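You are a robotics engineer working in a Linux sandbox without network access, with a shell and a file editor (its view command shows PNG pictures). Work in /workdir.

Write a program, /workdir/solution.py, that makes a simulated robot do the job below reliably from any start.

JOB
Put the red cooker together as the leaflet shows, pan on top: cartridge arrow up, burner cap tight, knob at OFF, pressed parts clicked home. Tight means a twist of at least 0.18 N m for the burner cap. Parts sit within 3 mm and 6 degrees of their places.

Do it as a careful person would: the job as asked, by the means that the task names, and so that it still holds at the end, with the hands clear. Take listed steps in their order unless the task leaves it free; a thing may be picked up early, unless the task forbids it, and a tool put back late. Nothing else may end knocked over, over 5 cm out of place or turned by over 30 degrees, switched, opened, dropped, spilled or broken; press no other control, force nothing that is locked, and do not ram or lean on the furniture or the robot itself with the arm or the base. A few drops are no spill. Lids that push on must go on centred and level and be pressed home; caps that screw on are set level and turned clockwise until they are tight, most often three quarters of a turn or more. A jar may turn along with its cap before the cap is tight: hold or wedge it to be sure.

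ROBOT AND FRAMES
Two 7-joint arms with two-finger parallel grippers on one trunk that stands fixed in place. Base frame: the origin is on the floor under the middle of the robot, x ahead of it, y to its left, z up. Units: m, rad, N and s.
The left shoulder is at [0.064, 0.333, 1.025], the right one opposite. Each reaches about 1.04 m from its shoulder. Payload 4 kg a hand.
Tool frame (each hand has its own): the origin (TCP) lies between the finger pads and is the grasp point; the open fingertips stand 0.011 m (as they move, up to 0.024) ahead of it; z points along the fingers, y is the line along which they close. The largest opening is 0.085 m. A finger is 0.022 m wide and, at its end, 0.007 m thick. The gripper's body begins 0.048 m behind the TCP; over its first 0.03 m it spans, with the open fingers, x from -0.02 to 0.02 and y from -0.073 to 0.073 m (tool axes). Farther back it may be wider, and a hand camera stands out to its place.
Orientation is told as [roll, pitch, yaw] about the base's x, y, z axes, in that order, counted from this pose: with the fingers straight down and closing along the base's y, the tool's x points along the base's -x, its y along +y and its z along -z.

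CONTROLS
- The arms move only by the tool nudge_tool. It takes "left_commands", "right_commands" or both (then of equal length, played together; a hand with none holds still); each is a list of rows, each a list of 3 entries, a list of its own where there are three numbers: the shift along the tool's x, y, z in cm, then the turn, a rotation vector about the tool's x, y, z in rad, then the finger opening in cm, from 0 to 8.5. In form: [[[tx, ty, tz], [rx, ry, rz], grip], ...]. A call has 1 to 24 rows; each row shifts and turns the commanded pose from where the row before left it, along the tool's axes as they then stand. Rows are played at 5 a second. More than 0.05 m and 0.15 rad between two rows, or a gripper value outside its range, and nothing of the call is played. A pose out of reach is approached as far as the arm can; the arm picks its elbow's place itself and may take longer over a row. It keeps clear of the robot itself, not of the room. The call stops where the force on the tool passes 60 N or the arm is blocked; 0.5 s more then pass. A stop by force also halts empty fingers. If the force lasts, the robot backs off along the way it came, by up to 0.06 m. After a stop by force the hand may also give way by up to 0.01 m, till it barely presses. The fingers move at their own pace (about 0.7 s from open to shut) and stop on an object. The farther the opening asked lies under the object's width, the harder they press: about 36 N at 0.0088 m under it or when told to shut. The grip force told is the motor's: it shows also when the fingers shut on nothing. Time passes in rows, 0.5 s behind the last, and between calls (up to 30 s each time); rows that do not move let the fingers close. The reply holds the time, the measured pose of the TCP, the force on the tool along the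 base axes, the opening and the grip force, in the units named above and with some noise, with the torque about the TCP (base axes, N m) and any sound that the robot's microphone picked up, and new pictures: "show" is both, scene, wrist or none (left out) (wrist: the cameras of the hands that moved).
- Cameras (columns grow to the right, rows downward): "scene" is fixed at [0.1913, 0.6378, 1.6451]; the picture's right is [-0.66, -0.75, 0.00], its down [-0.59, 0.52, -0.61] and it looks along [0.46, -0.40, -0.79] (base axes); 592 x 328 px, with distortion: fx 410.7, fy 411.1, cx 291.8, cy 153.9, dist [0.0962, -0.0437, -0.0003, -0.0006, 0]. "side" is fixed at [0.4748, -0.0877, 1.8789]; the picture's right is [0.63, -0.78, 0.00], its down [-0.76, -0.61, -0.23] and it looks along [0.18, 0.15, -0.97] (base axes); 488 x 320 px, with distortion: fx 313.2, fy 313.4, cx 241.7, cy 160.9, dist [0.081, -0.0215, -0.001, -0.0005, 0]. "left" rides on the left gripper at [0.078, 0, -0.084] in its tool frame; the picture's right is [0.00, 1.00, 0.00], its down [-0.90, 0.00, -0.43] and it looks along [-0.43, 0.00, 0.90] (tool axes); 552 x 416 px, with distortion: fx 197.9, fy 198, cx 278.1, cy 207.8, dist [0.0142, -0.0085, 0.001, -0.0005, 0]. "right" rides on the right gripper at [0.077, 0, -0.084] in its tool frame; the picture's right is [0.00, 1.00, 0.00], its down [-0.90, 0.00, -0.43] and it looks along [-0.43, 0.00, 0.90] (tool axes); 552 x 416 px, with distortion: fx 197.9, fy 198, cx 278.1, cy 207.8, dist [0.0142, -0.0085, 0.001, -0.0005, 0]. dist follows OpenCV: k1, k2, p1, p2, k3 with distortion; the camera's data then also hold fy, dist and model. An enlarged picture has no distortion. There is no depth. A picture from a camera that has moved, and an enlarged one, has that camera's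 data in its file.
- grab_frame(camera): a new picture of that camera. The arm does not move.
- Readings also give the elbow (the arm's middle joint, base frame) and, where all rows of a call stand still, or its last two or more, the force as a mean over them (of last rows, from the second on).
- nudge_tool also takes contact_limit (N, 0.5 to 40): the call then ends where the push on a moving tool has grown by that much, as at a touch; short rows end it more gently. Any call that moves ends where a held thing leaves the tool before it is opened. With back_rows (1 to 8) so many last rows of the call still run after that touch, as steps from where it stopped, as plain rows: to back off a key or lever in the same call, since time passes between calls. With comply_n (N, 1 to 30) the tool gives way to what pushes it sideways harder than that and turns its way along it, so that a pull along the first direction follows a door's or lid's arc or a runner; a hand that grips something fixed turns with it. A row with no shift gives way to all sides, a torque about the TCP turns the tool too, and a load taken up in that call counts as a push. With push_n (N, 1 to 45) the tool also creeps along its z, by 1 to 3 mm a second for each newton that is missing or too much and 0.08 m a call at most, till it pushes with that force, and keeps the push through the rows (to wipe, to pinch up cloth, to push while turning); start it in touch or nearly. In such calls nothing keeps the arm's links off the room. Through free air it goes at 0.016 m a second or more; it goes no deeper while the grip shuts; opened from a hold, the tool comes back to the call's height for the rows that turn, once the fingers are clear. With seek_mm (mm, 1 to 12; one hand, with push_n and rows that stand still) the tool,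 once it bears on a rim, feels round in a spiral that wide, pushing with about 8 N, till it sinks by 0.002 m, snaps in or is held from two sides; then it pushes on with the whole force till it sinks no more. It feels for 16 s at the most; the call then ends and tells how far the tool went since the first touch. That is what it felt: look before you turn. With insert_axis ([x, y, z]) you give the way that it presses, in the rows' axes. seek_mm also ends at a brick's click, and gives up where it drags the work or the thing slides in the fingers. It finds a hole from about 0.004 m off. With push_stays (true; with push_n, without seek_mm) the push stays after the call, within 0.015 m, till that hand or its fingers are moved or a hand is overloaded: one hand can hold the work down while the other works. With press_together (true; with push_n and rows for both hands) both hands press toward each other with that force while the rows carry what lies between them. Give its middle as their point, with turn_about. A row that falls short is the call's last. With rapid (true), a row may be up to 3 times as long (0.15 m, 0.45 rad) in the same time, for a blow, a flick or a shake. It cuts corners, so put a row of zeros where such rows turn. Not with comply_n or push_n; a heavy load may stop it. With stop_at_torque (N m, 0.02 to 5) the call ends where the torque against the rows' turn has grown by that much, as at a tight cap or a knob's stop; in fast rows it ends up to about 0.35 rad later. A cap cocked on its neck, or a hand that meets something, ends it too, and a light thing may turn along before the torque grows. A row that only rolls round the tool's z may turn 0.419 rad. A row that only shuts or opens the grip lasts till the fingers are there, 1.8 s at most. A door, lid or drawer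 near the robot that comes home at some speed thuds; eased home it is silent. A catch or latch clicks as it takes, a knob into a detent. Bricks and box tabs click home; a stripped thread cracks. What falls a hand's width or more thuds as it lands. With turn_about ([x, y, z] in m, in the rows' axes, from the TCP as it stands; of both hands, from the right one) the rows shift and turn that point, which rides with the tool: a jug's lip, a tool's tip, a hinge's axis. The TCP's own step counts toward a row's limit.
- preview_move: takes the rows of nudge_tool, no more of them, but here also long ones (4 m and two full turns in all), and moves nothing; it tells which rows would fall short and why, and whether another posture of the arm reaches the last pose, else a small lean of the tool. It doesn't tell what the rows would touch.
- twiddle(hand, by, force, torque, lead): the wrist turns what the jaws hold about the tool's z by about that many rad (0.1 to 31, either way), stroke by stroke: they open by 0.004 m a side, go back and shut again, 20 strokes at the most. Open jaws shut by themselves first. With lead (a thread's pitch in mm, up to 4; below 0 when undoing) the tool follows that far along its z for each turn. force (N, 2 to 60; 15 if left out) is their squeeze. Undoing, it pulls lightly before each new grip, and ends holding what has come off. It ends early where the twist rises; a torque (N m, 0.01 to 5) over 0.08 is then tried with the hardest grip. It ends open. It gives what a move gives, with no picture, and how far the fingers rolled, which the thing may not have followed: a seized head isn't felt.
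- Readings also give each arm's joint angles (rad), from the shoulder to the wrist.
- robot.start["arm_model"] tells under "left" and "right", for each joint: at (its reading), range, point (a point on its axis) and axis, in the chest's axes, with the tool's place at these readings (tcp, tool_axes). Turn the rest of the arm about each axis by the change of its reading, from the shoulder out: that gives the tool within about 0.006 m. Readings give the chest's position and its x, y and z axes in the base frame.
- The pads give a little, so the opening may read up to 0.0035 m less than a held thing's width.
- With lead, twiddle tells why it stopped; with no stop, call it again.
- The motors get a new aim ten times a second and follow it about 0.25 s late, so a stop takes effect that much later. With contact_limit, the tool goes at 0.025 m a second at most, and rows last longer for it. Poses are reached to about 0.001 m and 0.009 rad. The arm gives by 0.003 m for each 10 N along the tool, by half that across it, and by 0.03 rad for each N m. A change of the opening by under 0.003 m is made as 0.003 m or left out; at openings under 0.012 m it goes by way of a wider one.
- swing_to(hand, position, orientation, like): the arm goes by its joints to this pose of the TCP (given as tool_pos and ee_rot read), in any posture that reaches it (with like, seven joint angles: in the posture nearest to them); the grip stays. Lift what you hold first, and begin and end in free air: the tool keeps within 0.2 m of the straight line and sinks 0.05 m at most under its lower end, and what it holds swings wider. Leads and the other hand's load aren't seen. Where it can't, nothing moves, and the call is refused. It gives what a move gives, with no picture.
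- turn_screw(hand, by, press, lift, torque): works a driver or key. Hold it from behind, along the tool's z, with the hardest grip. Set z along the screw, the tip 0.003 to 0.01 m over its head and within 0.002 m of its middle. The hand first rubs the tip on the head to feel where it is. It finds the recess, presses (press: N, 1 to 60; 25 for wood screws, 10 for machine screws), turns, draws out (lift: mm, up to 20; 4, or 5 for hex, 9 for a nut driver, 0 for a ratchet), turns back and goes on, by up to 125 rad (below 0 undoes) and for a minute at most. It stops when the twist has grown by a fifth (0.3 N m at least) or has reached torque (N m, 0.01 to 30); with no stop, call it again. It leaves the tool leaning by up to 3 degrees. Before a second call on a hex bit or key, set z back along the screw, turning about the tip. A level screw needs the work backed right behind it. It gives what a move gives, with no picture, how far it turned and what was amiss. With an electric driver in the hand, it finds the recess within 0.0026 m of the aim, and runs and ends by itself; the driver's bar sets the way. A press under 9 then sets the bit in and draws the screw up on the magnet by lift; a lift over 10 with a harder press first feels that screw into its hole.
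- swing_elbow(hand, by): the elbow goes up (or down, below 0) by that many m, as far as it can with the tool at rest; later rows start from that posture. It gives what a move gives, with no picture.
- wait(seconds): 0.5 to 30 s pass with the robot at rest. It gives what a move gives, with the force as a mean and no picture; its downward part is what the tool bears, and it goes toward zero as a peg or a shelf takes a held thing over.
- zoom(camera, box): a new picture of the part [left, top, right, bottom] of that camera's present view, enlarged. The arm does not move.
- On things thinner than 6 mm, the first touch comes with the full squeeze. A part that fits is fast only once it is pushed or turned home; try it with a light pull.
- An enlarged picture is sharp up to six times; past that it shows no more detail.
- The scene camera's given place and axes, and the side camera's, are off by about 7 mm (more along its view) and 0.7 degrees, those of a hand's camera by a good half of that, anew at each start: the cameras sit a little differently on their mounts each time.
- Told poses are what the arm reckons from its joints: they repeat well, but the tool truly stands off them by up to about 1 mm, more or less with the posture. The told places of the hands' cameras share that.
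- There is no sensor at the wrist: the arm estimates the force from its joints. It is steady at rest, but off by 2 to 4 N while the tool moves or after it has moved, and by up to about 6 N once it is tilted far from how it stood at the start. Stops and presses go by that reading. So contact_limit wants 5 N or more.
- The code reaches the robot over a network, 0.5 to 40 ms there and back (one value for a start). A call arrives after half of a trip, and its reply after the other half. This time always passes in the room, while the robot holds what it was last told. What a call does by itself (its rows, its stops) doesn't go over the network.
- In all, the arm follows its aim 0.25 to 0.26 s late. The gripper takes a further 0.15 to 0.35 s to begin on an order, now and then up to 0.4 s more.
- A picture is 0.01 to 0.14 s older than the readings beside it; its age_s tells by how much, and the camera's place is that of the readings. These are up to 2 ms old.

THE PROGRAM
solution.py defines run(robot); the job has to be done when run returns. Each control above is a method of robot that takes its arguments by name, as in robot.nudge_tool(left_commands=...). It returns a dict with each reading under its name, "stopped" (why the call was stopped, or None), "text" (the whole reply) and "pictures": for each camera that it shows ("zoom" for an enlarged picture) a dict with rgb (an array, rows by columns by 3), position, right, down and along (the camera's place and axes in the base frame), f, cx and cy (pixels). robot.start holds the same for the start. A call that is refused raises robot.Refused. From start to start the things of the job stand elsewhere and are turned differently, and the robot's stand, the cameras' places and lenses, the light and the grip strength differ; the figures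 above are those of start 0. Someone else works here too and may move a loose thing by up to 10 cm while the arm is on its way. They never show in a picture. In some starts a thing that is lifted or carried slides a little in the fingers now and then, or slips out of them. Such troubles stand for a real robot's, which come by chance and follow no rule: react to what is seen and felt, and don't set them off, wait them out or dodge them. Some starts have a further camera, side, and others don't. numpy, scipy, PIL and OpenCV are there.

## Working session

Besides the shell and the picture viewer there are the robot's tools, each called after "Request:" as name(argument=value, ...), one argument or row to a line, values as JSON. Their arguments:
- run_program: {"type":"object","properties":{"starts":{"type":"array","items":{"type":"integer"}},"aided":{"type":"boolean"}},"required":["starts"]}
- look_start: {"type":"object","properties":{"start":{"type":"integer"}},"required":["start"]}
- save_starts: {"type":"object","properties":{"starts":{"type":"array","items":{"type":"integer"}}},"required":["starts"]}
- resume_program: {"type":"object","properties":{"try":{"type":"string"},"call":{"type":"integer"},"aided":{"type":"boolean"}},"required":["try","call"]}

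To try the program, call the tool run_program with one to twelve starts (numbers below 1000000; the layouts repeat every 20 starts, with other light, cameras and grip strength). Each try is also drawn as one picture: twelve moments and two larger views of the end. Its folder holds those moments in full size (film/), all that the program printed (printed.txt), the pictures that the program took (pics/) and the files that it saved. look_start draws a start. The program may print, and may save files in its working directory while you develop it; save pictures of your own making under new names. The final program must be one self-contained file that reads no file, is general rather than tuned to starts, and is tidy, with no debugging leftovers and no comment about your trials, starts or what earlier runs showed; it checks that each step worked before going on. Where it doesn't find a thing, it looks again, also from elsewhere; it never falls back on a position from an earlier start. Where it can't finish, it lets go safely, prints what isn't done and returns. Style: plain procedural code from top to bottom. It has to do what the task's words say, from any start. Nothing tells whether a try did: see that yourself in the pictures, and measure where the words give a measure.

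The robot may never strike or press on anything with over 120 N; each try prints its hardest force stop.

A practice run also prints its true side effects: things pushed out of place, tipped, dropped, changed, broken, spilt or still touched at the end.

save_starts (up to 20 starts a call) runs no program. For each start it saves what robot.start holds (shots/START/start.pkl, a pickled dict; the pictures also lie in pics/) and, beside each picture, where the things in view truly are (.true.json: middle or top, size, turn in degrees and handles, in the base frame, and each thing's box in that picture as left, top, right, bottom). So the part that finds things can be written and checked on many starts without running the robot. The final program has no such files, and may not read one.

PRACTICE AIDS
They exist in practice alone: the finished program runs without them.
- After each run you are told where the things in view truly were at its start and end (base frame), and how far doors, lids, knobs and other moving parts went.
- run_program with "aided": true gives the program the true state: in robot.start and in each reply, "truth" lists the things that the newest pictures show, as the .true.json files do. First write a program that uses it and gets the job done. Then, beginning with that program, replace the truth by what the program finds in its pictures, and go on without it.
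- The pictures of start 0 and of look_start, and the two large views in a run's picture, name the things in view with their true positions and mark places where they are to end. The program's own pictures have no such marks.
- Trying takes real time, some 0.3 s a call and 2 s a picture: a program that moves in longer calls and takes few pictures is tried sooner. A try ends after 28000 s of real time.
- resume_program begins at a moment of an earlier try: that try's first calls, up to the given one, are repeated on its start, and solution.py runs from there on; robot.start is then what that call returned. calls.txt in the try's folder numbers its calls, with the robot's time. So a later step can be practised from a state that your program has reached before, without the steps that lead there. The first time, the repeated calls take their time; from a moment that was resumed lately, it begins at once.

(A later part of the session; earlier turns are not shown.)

```bash
cd /workdir; cat src/h_find.py; cat src/k_locate.py
```

```text
# ---------------------------------------------------------------- finding things

def yaws(count, span=360):
    return [turn(EZ * k * span * DEG / count) for k in range(count)]


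def leaning(degrees, turns, count=8):
    return [turn(heading(k * 2 * np.pi / count) * degrees * DEG) @ axes for k in range(count) for axes in turns]


def lying(count, rolls=1):
    return [yaw @ turn(EY * -np.pi / 2) @ roll for yaw in yaws(count) for roll in yaws(rolls)]


UPRIGHT, UPSIDE_DOWN = [np.eye(3)], [turn(EX * np.pi)]
ON_EITHER_FACE = [yaw @ turn(EX * side * np.pi / 2) for side in (-1, 1) for yaw in yaws(36)]
# For each kind: its main colour, the step of the search (mm), and the ways it may rest.
SEARCH = {"case": (RED, 8, yaws(60)), "plate": (DARK, 7, yaws(15, 90)), "hood": (RED, 6, yaws(36)),
          "cartridge": (ORANGE, 6, lying(30, 6) + yaws(4)),
          "pan": ([DARK, LIGHT], 7, UPRIGHT + leaning(18, UPRIGHT) + leaning(36, UPRIGHT, 20) + leaning(87, UPRIGHT, 24)),
          "prong": ([DARK, LIGHT], 3, yaws(36) + ON_EITHER_FACE),
          "drum": (LIGHT, 3, UPRIGHT + leaning(22, UPRIGHT) + lying(18)[:9]),
          "cap": (GOLD, 3, UPRIGHT + leaning(22, UPRIGHT)),
          "knob": (DARK, 3, yaws(18) + leaning(30, yaws(12)) + lying(18, 8)),
          "lever": (BLUE, 2.5, lying(18) + UPRIGHT + UPSIDE_DOWN + leaning(60, UPRIGHT) + leaning(120, UPRIGHT)),
          "pin": (LIGHT, 2.5, lying(24) + UPRIGHT)}
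PRONGS = [f"prong {k + 1}" for k in range(4)]
# The passes of a search: whether the thing is taken to be over others, and whether to have tumbled into any attitude.
IN_THE_OPEN, ON_TOP, AT_REST, TUMBLED = ([False], False), ([True], False), ([False, True], False), ([False, True], True)


def attitudes(kind):
    """All the ways a part may have come to lean on something, coarsely."""
    spins = {"cartridge": yaws(6), "plate": yaws(6, 90), "hood": yaws(20), "prong": yaws(18), "knob": yaws(12)}.get(kind, UPRIGHT)
    leans = {"plate": range(12, 61, 12), "hood": range(12, 61, 12), "pan": range(12, 109, 12)}.get(kind, range(18, 181, 18))
    return [axes for lean in leans for axes in leaning(lean, spins, 1 + int(22 * np.sin(lean * DEG)))]


def kind_of(thing):
    return thing.split()[0]


def shape_of(thing):
    return S["cooker"] if thing == "case" else MODELS[kind_of(thing)]


def body_of(thing):
    """What a search goes by: of the pan only the bowl, as its handle is looked for afterwards."""
    return MODELS["bowl"] if thing == "pan" else shape_of(thing)


def middle_of(thing):
    return carry(S["where"][thing], shape_of(thing)["middle"])


def others_than(*things):
    return [(shape_of(name), pose) for name, pose in S["where"].items() if name not in (*things, "board")]


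def ground(points, margin=0):
    """Height of the board or the table under each point."""
    board = S["where"]["board"]
    beside = (abs(carry(inverse(board), points)[..., :2]) - margin > [0.165, 0.46]).any(-1)
    return board[2, 3] - BOARD_THICKNESS * MM * beside


def support(points, thing):
    """Height of the highest broad thing under each point."""
    height = ground(points)
    for name in {"case", "plate", "hood"} & set(S["where"]) - {thing}:
        surface = carry(S["where"][name], cloud(shape_of(name)))
        _, near = cKDTree(surface[:, :2]).query(points[:, :2], 16, distance_upper_bound=3 * MM)
        height = np.maximum(height, np.r_[surface[:, 2], 0][near].max(1))
    return height


def taken(points, thing):
    """Which points lie within the outlines of the other known things, seen from above."""
    inside = np.zeros(len(points), bool)
    for name in set(S["where"]) - {thing, "board", "fixtures", "pan"}:
        sides = ConvexHull(carry(S["where"][name], shape_of(name)["corners"])[:, :2]).equations
        inside |= (points[:, :2] @ sides[:, :2].T + sides[:, 2] < 0).all(1)
    return inside


def resting(shape, axes):
    """The pose with these axes that rests on the origin."""
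    return frame(-np.r_[(axes @ shape["middle"])[:2], (shape["corners"] @ axes[2]).min()], axes)


def guesses(thing, view, centre, half, manner):
    """The likeliest rough poses of a thing within `half` of `centre`, with their scores."""
    shape, (colour, step, rests), (on_top, tumbled) = body_of(thing), SEARCH[kind_of(thing)], manner
    places = centre + grid(*[np.arange(-reach, reach, step * MM) for reach in half], [0])
    places = places[in_sight(view, shape, places, ()) & (carry(inverse(S["where"]["board"]), places)[:, 0] < LEAFLET_FOOT * MM)]
    if len(places) == 0:
        return []
    places[:, 2] = support(places, thing)
    if tumbled:
        rests, places = attitudes(kind_of(thing)), np.unique(np.r_[places, np.c_[places[:, :2], ground(places)]], axis=0)
    middles = places + EZ * min(abs(shape["corners"] - shape["middle"]).max(0).min(), 0.03)
    size = view["f"] * shape["radius"] / np.linalg.norm(middles.mean(0) - camera_pose(view)[:3, 3])
    share = cv2.blur(colours(view)[np.ravel(colour)].max(0), (int(1.4 * size) | 1,) * 2)
    likely = look_up(share[None], 0, project(view, middles)) > (0.02 if kind_of(thing) == "prong" else 0.06)
    places = places[likely & np.isin(taken(places, thing), on_top)]
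    for name in set(PRONGS) & set(S["where"]) - {thing} if kind_of(thing) == "prong" else ():
        places = places[np.linalg.norm((places - middle_of(name))[:, :2], axis=1) > 0.015]
    if len(places) == 0:
        return []
    poses = [resting(shape, axes) for axes in rests]
    scores = scan(view, shape, poses, places, 0.7 * step * MM)
    return [(shifted(poses[k], places[scores[k].argmax()]), scores[k].max()) for k in np.argsort(-scores.max(1))[:12]]


def best_first(finds):
    return sorted(finds, key=lambda found: -found[1])


def distinct(thing, finds, most):
    """The best of the (pose, score) finds that differ from each other."""
    kept, shape = [], body_of(thing)
    for found in best_first(finds):
        apart = [np.linalg.norm(carry(found[0] - other[0], shape["corners"]), axis=1).mean() for other in kept]
        if min(apart, default=1) > 0.3 * shape["radius"]:
            kept.append(found)
    return kept[:most]


def is_plausible(thing, pose, leeway):
    """Whether a thing at a pose neither sinks into the table nor hangs high over it, nor the pan into the cooker."""
    points = carry(pose, body_of(thing)["corners"])
    sunk = thing == "pan" and np.mean(points[:, 2] < support(points, thing) - leeway) > 0.05
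    return not sunk and -leeway < (points[:, 2] - ground(points, -leeway)).min() < 0.13


def grounded(thing, finds, leeway):
    return best_first(found for found in finds if is_plausible(thing, found[0], leeway))


def ways_round(thing, pose, views):
    """The pose and any that looks much like it, unless a handle or end marks decide. The case hides those of a seated hood."""
    if thing == "pan":
        ways = [pose @ spin(angle * DEG) for angle in range(0, 360, 3)]
        return [ways[np.argmax(sum(scan(view, MODELS["handle"], ways, np.zeros((1, 3)), 3 * MM) for view in views))]]
    middle = shape_of(thing)["middle"]
    turns = {"pin": [EX], "drum": [EX], "lever": [EX], "knob": [EZ], "hood": [EZ], "prong": [EZ]}.get(kind_of(thing), [])
    ways = [pose] + [pose @ frame(middle, turn(axis * np.pi)) @ frame(-middle) for axis in turns]
    if thing == "hood" and pose[2, 3] > ground(pose[:3, 3]) + 0.025:
        return [max(ways, key=lambda way: way[:3, 0] @ S["where"][thing][:3, 0])]
    if thing in END_MARKS:
        return [max(ways, key=lambda way: evidence(END_MARKS[thing], way, views, others_than(thing)) + 3 * way[2, 2])]
    return ways


def witnesses(thing, pose, view, views):
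    """The view, after the two nearest others that show the thing from elsewhere."""
    shape, others = body_of(thing), others_than(thing)
    middle = carry(pose, [shape["middle"]])
    seeing = [other for other in views
              if np.linalg.norm(other["tool"] - view["tool"]) > 0.05 and in_sight(other, shape, middle, others)[0]]
    return sorted(seeing, key=lambda other: np.linalg.norm(middle - other["tool"][:3, 3]))[:2] + [view]


def spot_in(thing, views, centre, half, manner=IN_THE_OPEN, wider=()):
    """The best few poses that one of the views suggests and the wider ones bear out, with their likenesses."""
    rough = [(*guess, view) for view in views for guess in guesses(thing, view, centre, half, manner)]
    shape, others, step, finds = body_of(thing), others_than(thing), SEARCH[kind_of(thing)][1], []
    for pose, _, view in distinct(thing, rough, 8):
        pose, _ = fit(shape, pose, [view], (step, step, 3, 10, 10, 10), others, (1.5 * step, step, 2.5))
        seeing = witnesses(thing, pose, view, wider or views)
        found = fit(shape, pose, seeing, (3, 3, 6, 8, 8, 8), others, (step, 2.5, 1.5))
        if thing == "pan":
            found = fit(shape_of(thing), ways_round(thing, found[0], seeing)[0], seeing, (2,) * 6, others, (3, 1.5))
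        finds.append(found)
    return distinct(thing, grounded(thing, finds, 0.03 if thing == "case" else 0.009), 4)


def best_pose(thing, views, centre, known, manner):
    """The pose that agrees best with all of the views, and its likeness."""
    others, step = others_than(thing), SEARCH[kind_of(thing)][1]
    rough = [guess for view in views for guess in guesses(thing, view, centre, (0.03, 0.03), manner)]
    slack, reaches = (6, 6, 6, 15, 15, 15), (2 * step, 1.5 * step, step, 2, 1.5)
    seeds = [known, *(pose for pose, _ in distinct(thing, rough, 6))]
    finds = grounded(thing, [fit(body_of(thing), seed, views, slack, others, reaches) for seed in seeds], 0.005)
    ways = [way for pose, _ in finds[:1] for way in ways_round(thing, pose, views)]
    finds = [fit(shape_of(thing), way, views, slack, others, (4, 2.5, 1.5)) for way in ways]
    return max(finds, key=lambda found: found[1] + 0.02 * (np.linalg.norm(found[0] - known) < 0.5), default=(known, 0))


def board_pose(views, case):
    """The board, which the case stands on."""
    shape, shifts = MODELS["board"], grid(*[np.arange(-0.14, 0.14, 0.007)] * 2, [0])
    poses = [frame(case[:3, 3], turn(EZ * angle)) for angle in np.arange(-8, 9, 2) * DEG]
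    scores = sum(scan(view, shape, poses, shifts, 6 * MM) for view in views)
    turned_by, moved_by = np.unravel_index(scores.argmax(), scores.shape)
    return fit(shape, shifted(poses[turned_by], shifts[moved_by]), views, (8, 8, 0.01, 0.01, 0.01, 2), others_than(), (12, 6, 3))


# ---------------------------------------------------------------- keeping track of things

WORK_AREA = np.array([0.69, 0.1, 0.75])
SURVEY_STANDS = [(0, 0), (-0.06, 0.2), (0.08, -0.1), (0.04, 0.08)]
LARGEST_FIRST = ("plate", "hood", "cartridge", "pan", "drum", "cap", "knob", "lever", "pin")
# The likeness from which a find is worth a closer look, from which it is believed, and from which no better one is sought.
LIKELY, BELIEVED, CERTAIN = 0.3, 0.42, 0.55


def join_up():
    """From here on, the case and the parts seated on it count as one shape."""
    pieces = [piece for name, offset in S["seated"].items() for piece in placed(SHAPES[kind_of(name)][0], offset)]
    S["cooker"] = model(CASE + pieces, 4)


def nearest_hand(point):
    return min(HANDS, key=lambda hand: np.linalg.norm(point - shoulder(hand)) - 0.06 * (hand == S["hand"]))


def overview(hand, y, outward):
    """One wide picture and three closer ones of a stretch of the table."""
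    middle = np.array([WORK_AREA[0], y, WORK_AREA[2]])
    travel(hand, looking_pose(hand, middle + (outward - 0.145) * EX, 0.42, 6 * DEG, 0, 0))
    corners = grid((-0.105, 0.105), (-0.14, 0.14), [0])
    return look(hand, ball(middle, 0.3)), [look(hand, middle + x * EX + corners) for x in (-0.16, 0, 0.16)]


def survey(sideways, outward):
    stops = (("right", -0.42), ("right", -0.21), ("left", 0), ("left", 0.21), ("left", 0.42))
    views = [overview(hand, WORK_AREA[1] + y + sideways, outward) for hand, y in stops]
    return [wide for wide, _ in views], [tile for _, tiles in views for tile in tiles]


def spot(thing, wides, tiles, manner=IN_THE_OPEN):
    """Where a survey's pictures seem to show a thing, the likeliest place first."""
    views = wides if shape_of(thing)["radius"] > 0.06 else tiles
    return spot_in(thing, views, S["where"]["board"][:3, 3] - 0.03 * EX, (0.24, 0.66), manner, wides)


def level_fit(pose, views, height_slack, turn_slack=2):
    """Fit the case, which stands level."""
    pose = frame(pose[:3, 3]) @ spin(bearing(pose[:3, 0]))
    return fit(shape_of("case"), pose, views, (6, 6, height_slack, 0.02, 0.02, turn_slack), others_than("case"), (8, 4, 2, 1.5))


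def refit_case(views, near):
    """Fit the case anew. False if the pictures do not show it near that pose."""
    on_board = shifted(near, EZ * (S["where"]["board"] - near)[2, 3])
    case, score = level_fit(on_board, views, 0.5, 0.4 if S["held"] else 2)
    if score > BELIEVED:
        S["where"]["case"] = case
    return score > BELIEVED


def find_case():
    """Look for the case round the place where it last was."""
    case = S["where"]["case"]
    views = close_views(S["hand"], "case", case, [0.26])
    return any(refit_case(views, pose) for pose, _ in [*spot_in("case", views, case[:3, 3], (0.15, 0.15)), (case, 0)])


def misfit(thing):
    """How far a part is from its seat: sideways and up (m), and turned (rad)."""
    pose, middle = S["where"][thing], shape_of(thing)["middle"]
    goals = alike(thing, seat_of(thing))
    turned_by = min(np.linalg.norm(turn_vector(inverse(goal) @ pose)) for goal in goals)
    if kind_of(thing) in ROUND:
        turned_by = angle_between(pose[:3, 2], EZ)
    shift = carry(pose, middle) - carry(goals[0], middle)
    return np.linalg.norm(shift[:2]), shift[2], turned_by


def true_up(hand, pads):
    """Tune a hand's camera on the case. False if the case does not show in the same place in all of the pictures."""
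    mount, views = S["mount"][hand], close_views(hand, "case", S["where"]["case"], [0.15], 3)
    if not views:
        return False
    seeds = [shifted(S["where"]["case"], EZ * rise * MM) for rise in (-8, 0, 8)]
    case = tune_mount(hand, pads, views, best_first(level_fit(seed, views, 5) for seed in seeds)[0][0])
    if min(fit(MODELS["case"], case, [view], (0.5,) * 3 + (0.1,) * 3)[1] for view in views) < 0.5:
        S["mount"][hand] = mount
        return False
    S["where"]["case"] = case
    return True


def find_cooker(wides, tiles, pads):
    """Find the case, true up both cameras on it, and find the board with its rack of prongs."""
    for hand in HANDS:
        note_cast(hand, [view for view in wides if view["hand"] == hand])
    for pose, _ in spot("case", wides, tiles)[:1]:
        S["where"]["case"] = pose
        if all(true_up(hand, pads[hand]) for hand in HANDS):
            S["where"]["board"] = S["where"]["fixtures"] = board_pose(wides, S["where"]["case"])[0]
            S["where"].update({name: S["where"]["board"] @ seat(x, y, 0, -90) for name, (x, y) in zip(PRONGS, RACK)})
            return True
    return False


def take_stock():
    """Survey the table until the cooker and all of its parts are found. False if the cooker is not."""
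    S["where"]["board"], found = frame(WORK_AREA), False
    for hand in HANDS:
        swing_arm(hand, parking_pose(hand))
    pads = {hand: pad_views(hand) for hand in HANDS}
    for hand in HANDS:
        mount_from_pads(hand, pads[hand])
    for stand in SURVEY_STANDS:
        wides, tiles = survey(*stand)
        found = found or find_cooker(wides, tiles, pads)
        for thing in [thing for thing in LARGEST_FIRST if found and thing not in S["where"]]:
            S["where"].update({thing: pose for pose, score in spot(thing, wides, tiles)[:1] if score > BELIEVED})
        if set(SEATS) <= set(S["where"]):
            break
    return found


def look_at(thing):
    """Fit a part to two pictures from close by, and the case too if it is on it. None if the part is not there."""
    pose, middle = S["where"][thing], middle_of(thing)
    radii = [shape_of(thing)["radius"] + 0.02] + [0.15] * bool(misfit(thing)[0] < 0.02)
    views = close_views(nearest_hand(middle), thing, pose, radii)
    close, score = views[::len(radii)], 0
    for manner in (AT_REST, TUMBLED):
        if views and score < CERTAIN:
            pose, score = best_pose(thing, close, np.r_[middle[:2], ground(middle)], pose, manner)
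    if score > BELIEVED:
        points = carry(pose, shape_of(thing)["corners"])
        S["where"][thing] = shifted(pose, EZ * max((ground(points, -4 * MM) - points[:, 2]).max(), 0))
    if len(radii) > 1 and views and not refit_case(views, S["where"]["case"]):
        find_case()
    return close if score > BELIEVED else None


def search_near(thing):
    """Where a part seems to be, round the place where it last was; open ground comes first."""
    middle = middle_of(thing)
    centre = np.r_[middle[:2], ground(middle)]
    views = close_views(nearest_hand(middle), thing, shifted(S["where"][thing], centre - middle), [0.15])
    return (find for manner in (IN_THE_OPEN, ON_TOP, TUMBLED) for find in spot_in(thing, views, centre, (0.16, 0.16), manner))


def look_at_each(thing, finds):
    """Look closely at the likely finds until one of them is the part."""
    for pose, score in finds:
        S["where"][thing] = pose
        views = score > LIKELY and look_at(thing)
        if views:
            return views
    S["where"].pop(thing, None)
    return None


def locate(thing):
    """Find a part: where it last was, near there, or anywhere. Returns the close pictures of it."""
    views = thing in S["where"] and (look_at(thing) or look_at_each(thing, search_near(thing)))
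    for stand in SURVEY_STANDS[1:]:
        if not views:
            pictures = survey(*stand)
            finds = (find for manner in (IN_THE_OPEN, ON_TOP, TUMBLED) for find in spot(thing, *pictures, manner))
            views = look_at_each(thing, finds)
    return views
```

```bash
cd /workdir; cat src/l_handle.py src/y_run.py
```

```text
# ---------------------------------------------------------------- taking and putting

def pose_in_hand(thing):
    return tool_pose(S["hand"]) @ S["held"][thing]


def tool_for(thing, goal, rise=0):
    return shifted(goal @ inverse(S["held"][thing]), EZ * rise)


def check_hold(thing):
    """See how the part lies between the fingers, for it may have slid. False if it is gone."""
    hand, shape, pose = S["hand"], shape_of(thing), pose_in_hand(thing)
    if opening(hand) < S["width"] - 5 * MM:
        return False
    view, tool = look(hand, ball(carry(pose, shape["middle"]), shape["radius"] + 8 * MM)), tool_pose(hand)
    view["opening"], view["fixed along"], axes = max(view["opening"] - 1.5 * MM, 0), tool[:3, 1], tool[:3, :3]
    tips = carry(tool, EZ * (finger_tip(S["width"]) - 6 * MM))
    pivot, shifts = carry(inverse(pose), tips), grid(np.arange(-12, 13, 2), [0], np.arange(-6, 15, 2)) * MM @ axes.T
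    stayed, slid = fit(shape, pose, [view], (0.7, 0.3, 0.7, 0.5, 1, 1), (), (3, 2, 1.5, 1.5), axes, pose, pivot), []
    for angle in range(-72, 73, 6) if thing in PRESSED and stayed[1] < BELIEVED else range(-18, 19, 6):
        tilted = nudged(pose, np.r_[0, 0, 0, 0, angle * DEG, 0], tips, axes)
        scores = scan(view, shape, [tilted], shifts, 1.5 * MM)[0] - 4 * np.linalg.norm(shifts, axis=1)
        for seed in [shifted(tilted, shifts[scores.argmax()])] + [pose] * (angle == 0):
            found, merit = fit(shape, seed, [view], (2, 0.5, 2, 1.5, 5, 3), (), (4, 2.5, 1.5, 1.5), axes, tilted, pivot)
            slide, tilt = np.linalg.norm(carry(found, pivot) - tips), np.linalg.norm(turn_vector(found @ inverse(pose)))
            slid.append((found, merit - 0.06 - 12 * slide - min(0.2 * tilt, 0.1)))
    pose, score = max([stayed, *slid], key=lambda found: found[1])
    if score > 0.3:
        S["held"][thing] = inverse(tool) @ pose
    return score > 0.3 or opening(hand) > max(S["width"] - 2 * MM, 2 * MM)


def lower(hand, depth, newtons, step=2 * MM):
    """Go straight down until the push has grown that much. True at a touch."""
    return not move(hand, shifted(tool_pose(hand), -depth * EZ), step, contact_limit=newtons)


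def let_go(thing, width):
    hand = S["hand"]
    S["where"][thing] = pose_in_hand(thing)
    S["held"].clear()
    set_grip(hand, width)
    move(hand, within_reach(hand, backed(tool_pose(hand), 0.045)), 0.015)


def note_loss(thing):
    """The part has left the fingers: it is to be looked for under the place where that was noticed."""
    pose = pose_in_hand(thing)
    S["held"].clear()
    points = carry(pose, shape_of(thing)["corners"])
    S["where"][thing] = shifted(pose, EZ * (support(points, thing) - points[:, 2]).max())
    set_grip(S["hand"], 0.06)


def take_hold(thing, way, views):
    """Close the fingers on a part as planned. False if it is no longer there."""
    hand, shape, width = way["hand"], shape_of(thing), way["grip"]["width"]
    least = way["grip"].get("least", width)
    if not travel(hand, within_reach(hand, backed(way["pick"], 0.045))):
        return False
    set_grip(hand, way["wide"])
    view = look(hand, ball(middle_of(thing), shape["radius"] + 8 * MM))
    pose, _ = fit(shape, S["where"][thing], views + [view], (2, 2, 2, 3, 3, 3), others_than(thing), (3, 1.5, 1.5))
    if likeness(shape, [pose], [view], others_than(thing)) < 0.25:
        return False
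    tips = carry(way["pick"], EZ * finger_tip(width))
    pick = shifted(way["pick"], carry(pose @ inverse(S["where"][thing]), tips) - tips)
    settle(hand, backed(pick, 0.012))
    move(hand, pick, 0.004, contact_limit=8)
    set_grip(hand, max(least - 12 * MM, 0))
    short = (inverse(tool_pose(hand)) @ pick)[:3, 3] * [1, 0, 1]
    S["held"][thing], S["width"] = frame(short) @ inverse(way["grip"]["pose"]), min(least, opening(hand) + MM)
    S["taken from"] = pose_in_hand(thing)
    del S["where"][thing]
    if not least - 4.5 * MM < opening(hand) < width + 4.5 * MM:
        let_go(thing, way["wide"])
    return thing in S["held"]


def lift(thing, way):
    """Raise the part a little. False if it is fast or does not come along."""
    hand = way["hand"]
    free = move(hand, within_reach(hand, shifted(tool_pose(hand), 0.03 * EZ)), 0.005, contact_limit=14)
    S["fast"][thing] = S["fast"].get(thing) and not free
    if not check_hold(thing):
        note_loss(thing)
    elif not free:
        put_back(thing, way)
    return thing in S["held"]


def squared(thing, goal):
    """The goal, turned about its axis to suit the hold if the part is round."""
    if kind_of(thing) not in ROUND:
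        return goal
    pose = pose_in_hand(thing)
    return frame(goal[:3, 3], swing(pose[:3, 2], goal[:3, 2]) @ pose[:3, :3])


def carry_to(thing, pose):
    """Take the hand with its load to a pose. False if the arm did not get there or the part is lost."""
    arrived = travel(S["hand"], within_reach(S["hand"], pose))
    if not check_hold(thing):
        note_loss(thing)
    return arrived and thing in S["held"]


def set_into(thing, goal, rise, feel=True):
    """Lower the held part into a place made for it; with `feel`, feel for the way in if need be. True once it is in."""
    hand, depth = S["hand"], SEATS[thing][2] * MM
    settle(hand, tool_for(thing, goal, rise + 4 * MM))
    lower(hand, rise + 0.012, 6, 3 * MM)
    if feel and (pose_in_hand(thing) - goal)[2, 3] > depth:
        play(hand, [STILL] * 4, push_n=10, seek_mm=4, insert_axis=(-EZ @ tool_pose(hand)[:3, :3]).tolist())
        lower(hand, 0.05, 6)
    return (pose_in_hand(thing) - goal)[2, 3] < depth


def put_down(thing, goal, release):
    """Set the held part down on something level, or a prong into the rack."""
    hand, arrived = S["hand"], carry_to(thing, tool_for(thing, goal, 0.03))
    if arrived and thing in PRONGS:
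        set_into(thing, goal, 0.011)
    elif thing in S["held"]:
        if arrived:
            settle(hand, tool_for(thing, squared(thing, goal), 6 * MM))
        lower(hand, 0.25, 5)
    if thing in S["held"]:
        let_go(thing, release)


def put_back(thing, way):
    if np.linalg.norm(pose_in_hand(thing)[:2, 3] - S["taken from"][:2, 3]) > 5 * MM:
        return put_down(thing, S["taken from"], way["wide"])
    lower(S["hand"], 0.06, 5)
    let_go(thing, way["wide"])


def rake_out(thing):
    """Draw a part into the open, and look again at what the hand came near. False if there is no way to."""
    way = plan_rake(thing)
    if way is None:
        return False
    hand = way["hand"]
    if travel(hand, within_reach(hand, backed(way["first"], 0.045))):
        set_grip(hand, way["wide"])
        settle(hand, backed(way["first"], 0.012))
        if move(hand, way["first"], 0.004, contact_limit=8) and move(hand, way["last"], 0.004, contact_limit=10):
            set_grip(hand, 0.008)
        set_grip(hand, way["wide"])
        S["where"][thing] = shifted(S["where"][thing], (tool_pose(hand) - way["first"])[:3, 3] * [1, 1, 0])
        fingers = cKDTree(carry(tool_pose(hand), cloud(hand_shape(way["wide"]))))
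        move(hand, within_reach(hand, backed(tool_pose(hand), 0.06)), 0.015)
        set_grip(hand, 0.085)
        for name in set(SEATS) & set(S["where"]) - {thing}:
            if gap(shape_of(name), S["where"][name], fingers, 4 * MM, -1) < 4 * MM:
                locate(name)
    return True


# ---------------------------------------------------------------- seating

STROKE, THREAD_PITCH, CAP_TORQUE = 90 * DEG, 1.2, 0.3


def peeping_pose(thing, over):
    """A tool pose near `over` from which the camera sees most of the case past a large load."""
    hand, things, points = S["hand"], obstacles(), carry(S["where"]["case"], MODELS["case"]["points"])
    points = points[np.linalg.norm(points - carry(seat_of(thing), shape_of(thing)["middle"]), axis=1) < 0.14]

    def seen(tool):
        camera = tool @ S["mount"][hand]
        covers = [(shape_of(thing), tool @ S["held"][thing]), (hand_shape(opening(hand)), tool), *others_than()]
        covered = np.any([hidden(points, camera[:3, 3] + 0.01 * camera[:3, 2], *cover) for cover in covers], axis=0)
        return (~covered & (unit(points - camera[:3, 3]) @ camera[:3, 2] > 0.75)).sum()

    poses = [shifted(over, 0.09 * heading(k * np.pi / 4) + 0.03 * EZ) for k in range(8)]
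    poses = [pose for pose in poses if reach_margin(hand, pose) > 0 and hand_gap(hand, pose, things, 0.012) >= 0.012]
    return max(poses + [over], key=seen)


def bring_over_seat(thing, offset, rise):
    """Carry the part over its seat and see where the case is from there. False if either fails."""
    hand, goal, views = S["hand"], S["where"]["case"] @ offset, []
    middle = carry(goal, shape_of(thing)["middle"] * [1, 1, 0])
    large = shape_of(thing)["radius"] > 0.06
    if large and carry_to(thing, peeping_pose(thing, tool_for(thing, goal, rise))):
        views.append(look(hand, ball(middle, 0.14)))
    if not (thing in S["held"] and carry_to(thing, tool_for(thing, goal, rise))):
        return False
    views += [look(hand, ball(middle, radius)) for radius in ([0.18] if large else [0.13, 0.05])]
    return refit_case(views, S["where"]["case"])


def press_home(hand):
    """Press ever harder until the part clicks."""
    clicks = S["clicks"]
    for newtons in (20, 32, 40):
        lower(hand, 0.045, newtons, 3 * MM)
        if S["clicks"] > clicks:
            break


def stroke_pose():
    """Where the tool begins each stroke on the cap, so that the fingers stay off the spark pin."""
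    return seat_of("cap") @ frame(GRIPS["cap"][0]["pose"][:3, 3], tool_axes(np.zeros(3), STROKE / 2))


def screw_on(hand):
    """Turn the cap stroke by stroke. True once it is tight."""
    for _ in range(30):
        reply = call("twiddle", hand=hand, by=STROKE, force=15, torque=CAP_TORQUE, lead=THREAD_PITCH)
        S["grip"][hand] = opening(hand)
        if "stopped" in reply["text"]:
            return "torque asked" in reply["text"]
        move(hand, stroke_pose())
    return False


def fasten(thing, way, clicks):
    """Press or screw home a part that stands on its seat, and let it go."""
    if thing in PRESSED and S["clicks"] == clicks:
        press_home(way["hand"])
    S["fast"][thing] = screw_on(way["hand"]) if thing == "cap" else S["clicks"] > clicks or S["fast"].get(thing)
    let_go(thing, way["release"])


def right_in_place(thing, way):
    """Set right a part that stands in its seat: a prong draws the plate along, the knob is turned. Then fasten it."""
    hand, clicks, tool = way["hand"], S["clicks"], tool_for(thing, squared(thing, way["goal"]))
    level = frame(np.r_[tool[:2, 3], tool_pose(hand)[2, 3]], tool[:3, :3])
    if thing == "knob":
        move(hand, level, stop_at_torque=0.5)
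    elif thing in PRONGS:
        move(hand, level, MM, contact_limit=8)
    elif thing == "cap":
        set_grip(hand, way["release"])
    fasten(thing, way, clicks)


def put_on_seat(thing, way):
    """Bring the held part into its seat and fasten it, or else put it back and see whether the case has been moved."""
    rise, clicks = SEATS[thing][1] * MM, S["clicks"]
    offset = inverse(S["where"]["case"]) @ way["goal"]
    if thing == "cap":
        offset = SEATS[thing][0] @ spin(STROKE / 2 - bearing(way["grip"]["pose"][:3, 0]))
    # Feeling for the hood's way in may shift the cartridge under it, so it gets a second look first.
    for feel in [False] * (thing == "hood") + [True, True]:
        if not bring_over_seat(thing, offset, rise + 0.015):
            break
        if set_into(thing, squared(thing, S["where"]["case"] @ offset), rise, feel) or S["clicks"] > clicks:
            return fasten(thing, way, clicks)
        if not lift(thing, way):
            break
    if thing in S["held"]:
        put_back(thing, way)
        find_case()


# ---------------------------------------------------------------- the job

LOOSE = ("plate", "cartridge", "hood", "pan")
ATTEMPTS = 14


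def is_home(thing):
    """Whether the pictures show a part in its place. One that has clicked or is tight cannot be far from it."""
    sideways, up, turned_by = misfit(thing)
    if thing in (*PRESSED, "cap"):
        return bool(S["fast"].get(thing)) and sideways < 4 * MM and abs(up) < 4.5 * MM and turned_by < 5 * DEG
    return sideways < 2.3 * MM and abs(up) < 2.5 * MM and turned_by < 4.5 * DEG


def stands_in_seat(thing):
    """Whether a part can be set right without being lifted."""
    sideways, up, _ = misfit(thing)
    upright = angle_between(S["where"][thing][:3, 2], EZ) < 5 * DEG
    return thing in (*PRESSED, "cap", *PRONGS) and upright and sideways < 5 * MM and abs(up) < SEATS[thing][2] * MM


def holds_to_case(thing):
    """Whether lifting the part would take the case along."""
    return bool(S["fast"].get(thing)) or (thing == "cap" and misfit(thing)[1] < 2.5 * MM)


def add_to_cooker(thing):
    pose = min(alike(thing, S["where"].pop(thing)), key=lambda pose: np.linalg.norm(pose - seat_of(thing)))
    S["seated"][thing] = inverse(S["where"]["case"]) @ (pose if thing in LOOSE else seat_of(thing))
    join_up()


def assemble(thing):
    """Work on one part until the pictures show it in its place. False if that does not come about."""
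    tried_in_place, misses = False, 0
    for _ in range(ATTEMPTS):
        set_grip(S["hand"], 0.085)
        views = locate(thing)
        if not views:
            return False
        if is_home(thing):
            add_to_cooker(thing)
            return True
        way = plan(thing) or plan_shift(thing)
        hemmed_in = misfit(thing)[0] > 0.02 and (misses > 2 or lies_under_something(thing))
        if (hemmed_in or way is None) and rake_out(thing):
            misses = 0
            continue
        misses += 1
        if way is None:
            continue
        tried_in_place = stands_in_seat(thing) and (holds_to_case(thing) or not tried_in_place)
        if tried_in_place and thing == "cap":
            way.update(pick=stroke_pose(), grip=GRIPS["cap"][0])
        if not take_hold(thing, way, views):
            continue
        if tried_in_place:
            right_in_place(thing, way)
        elif lift(thing, way):
            misses = 0
            if way["seats"]:
                put_on_seat(thing, way)
            else:
                put_down(thing, way["goal"], way["release"])
    return False


def run(robot):
    begin(robot)
    try:
        if take_stock():
            for thing in SEATS:
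                if not assemble(thing):
                    break
    except robot.Refused as refusal:
        print("A call was refused:", refusal)
    for thing in list(S["held"]):
        lower(S["hand"], 0.25, 5)
        let_go(thing, opening(S["hand"]) + 0.012)
    travel(S["hand"], parking_pose(S["hand"]))
    missing = [thing for thing in SEATS if thing not in S["seated"]]
    print("Not done: " + ", ".join(missing) if missing else "The cooker is put together.")
```

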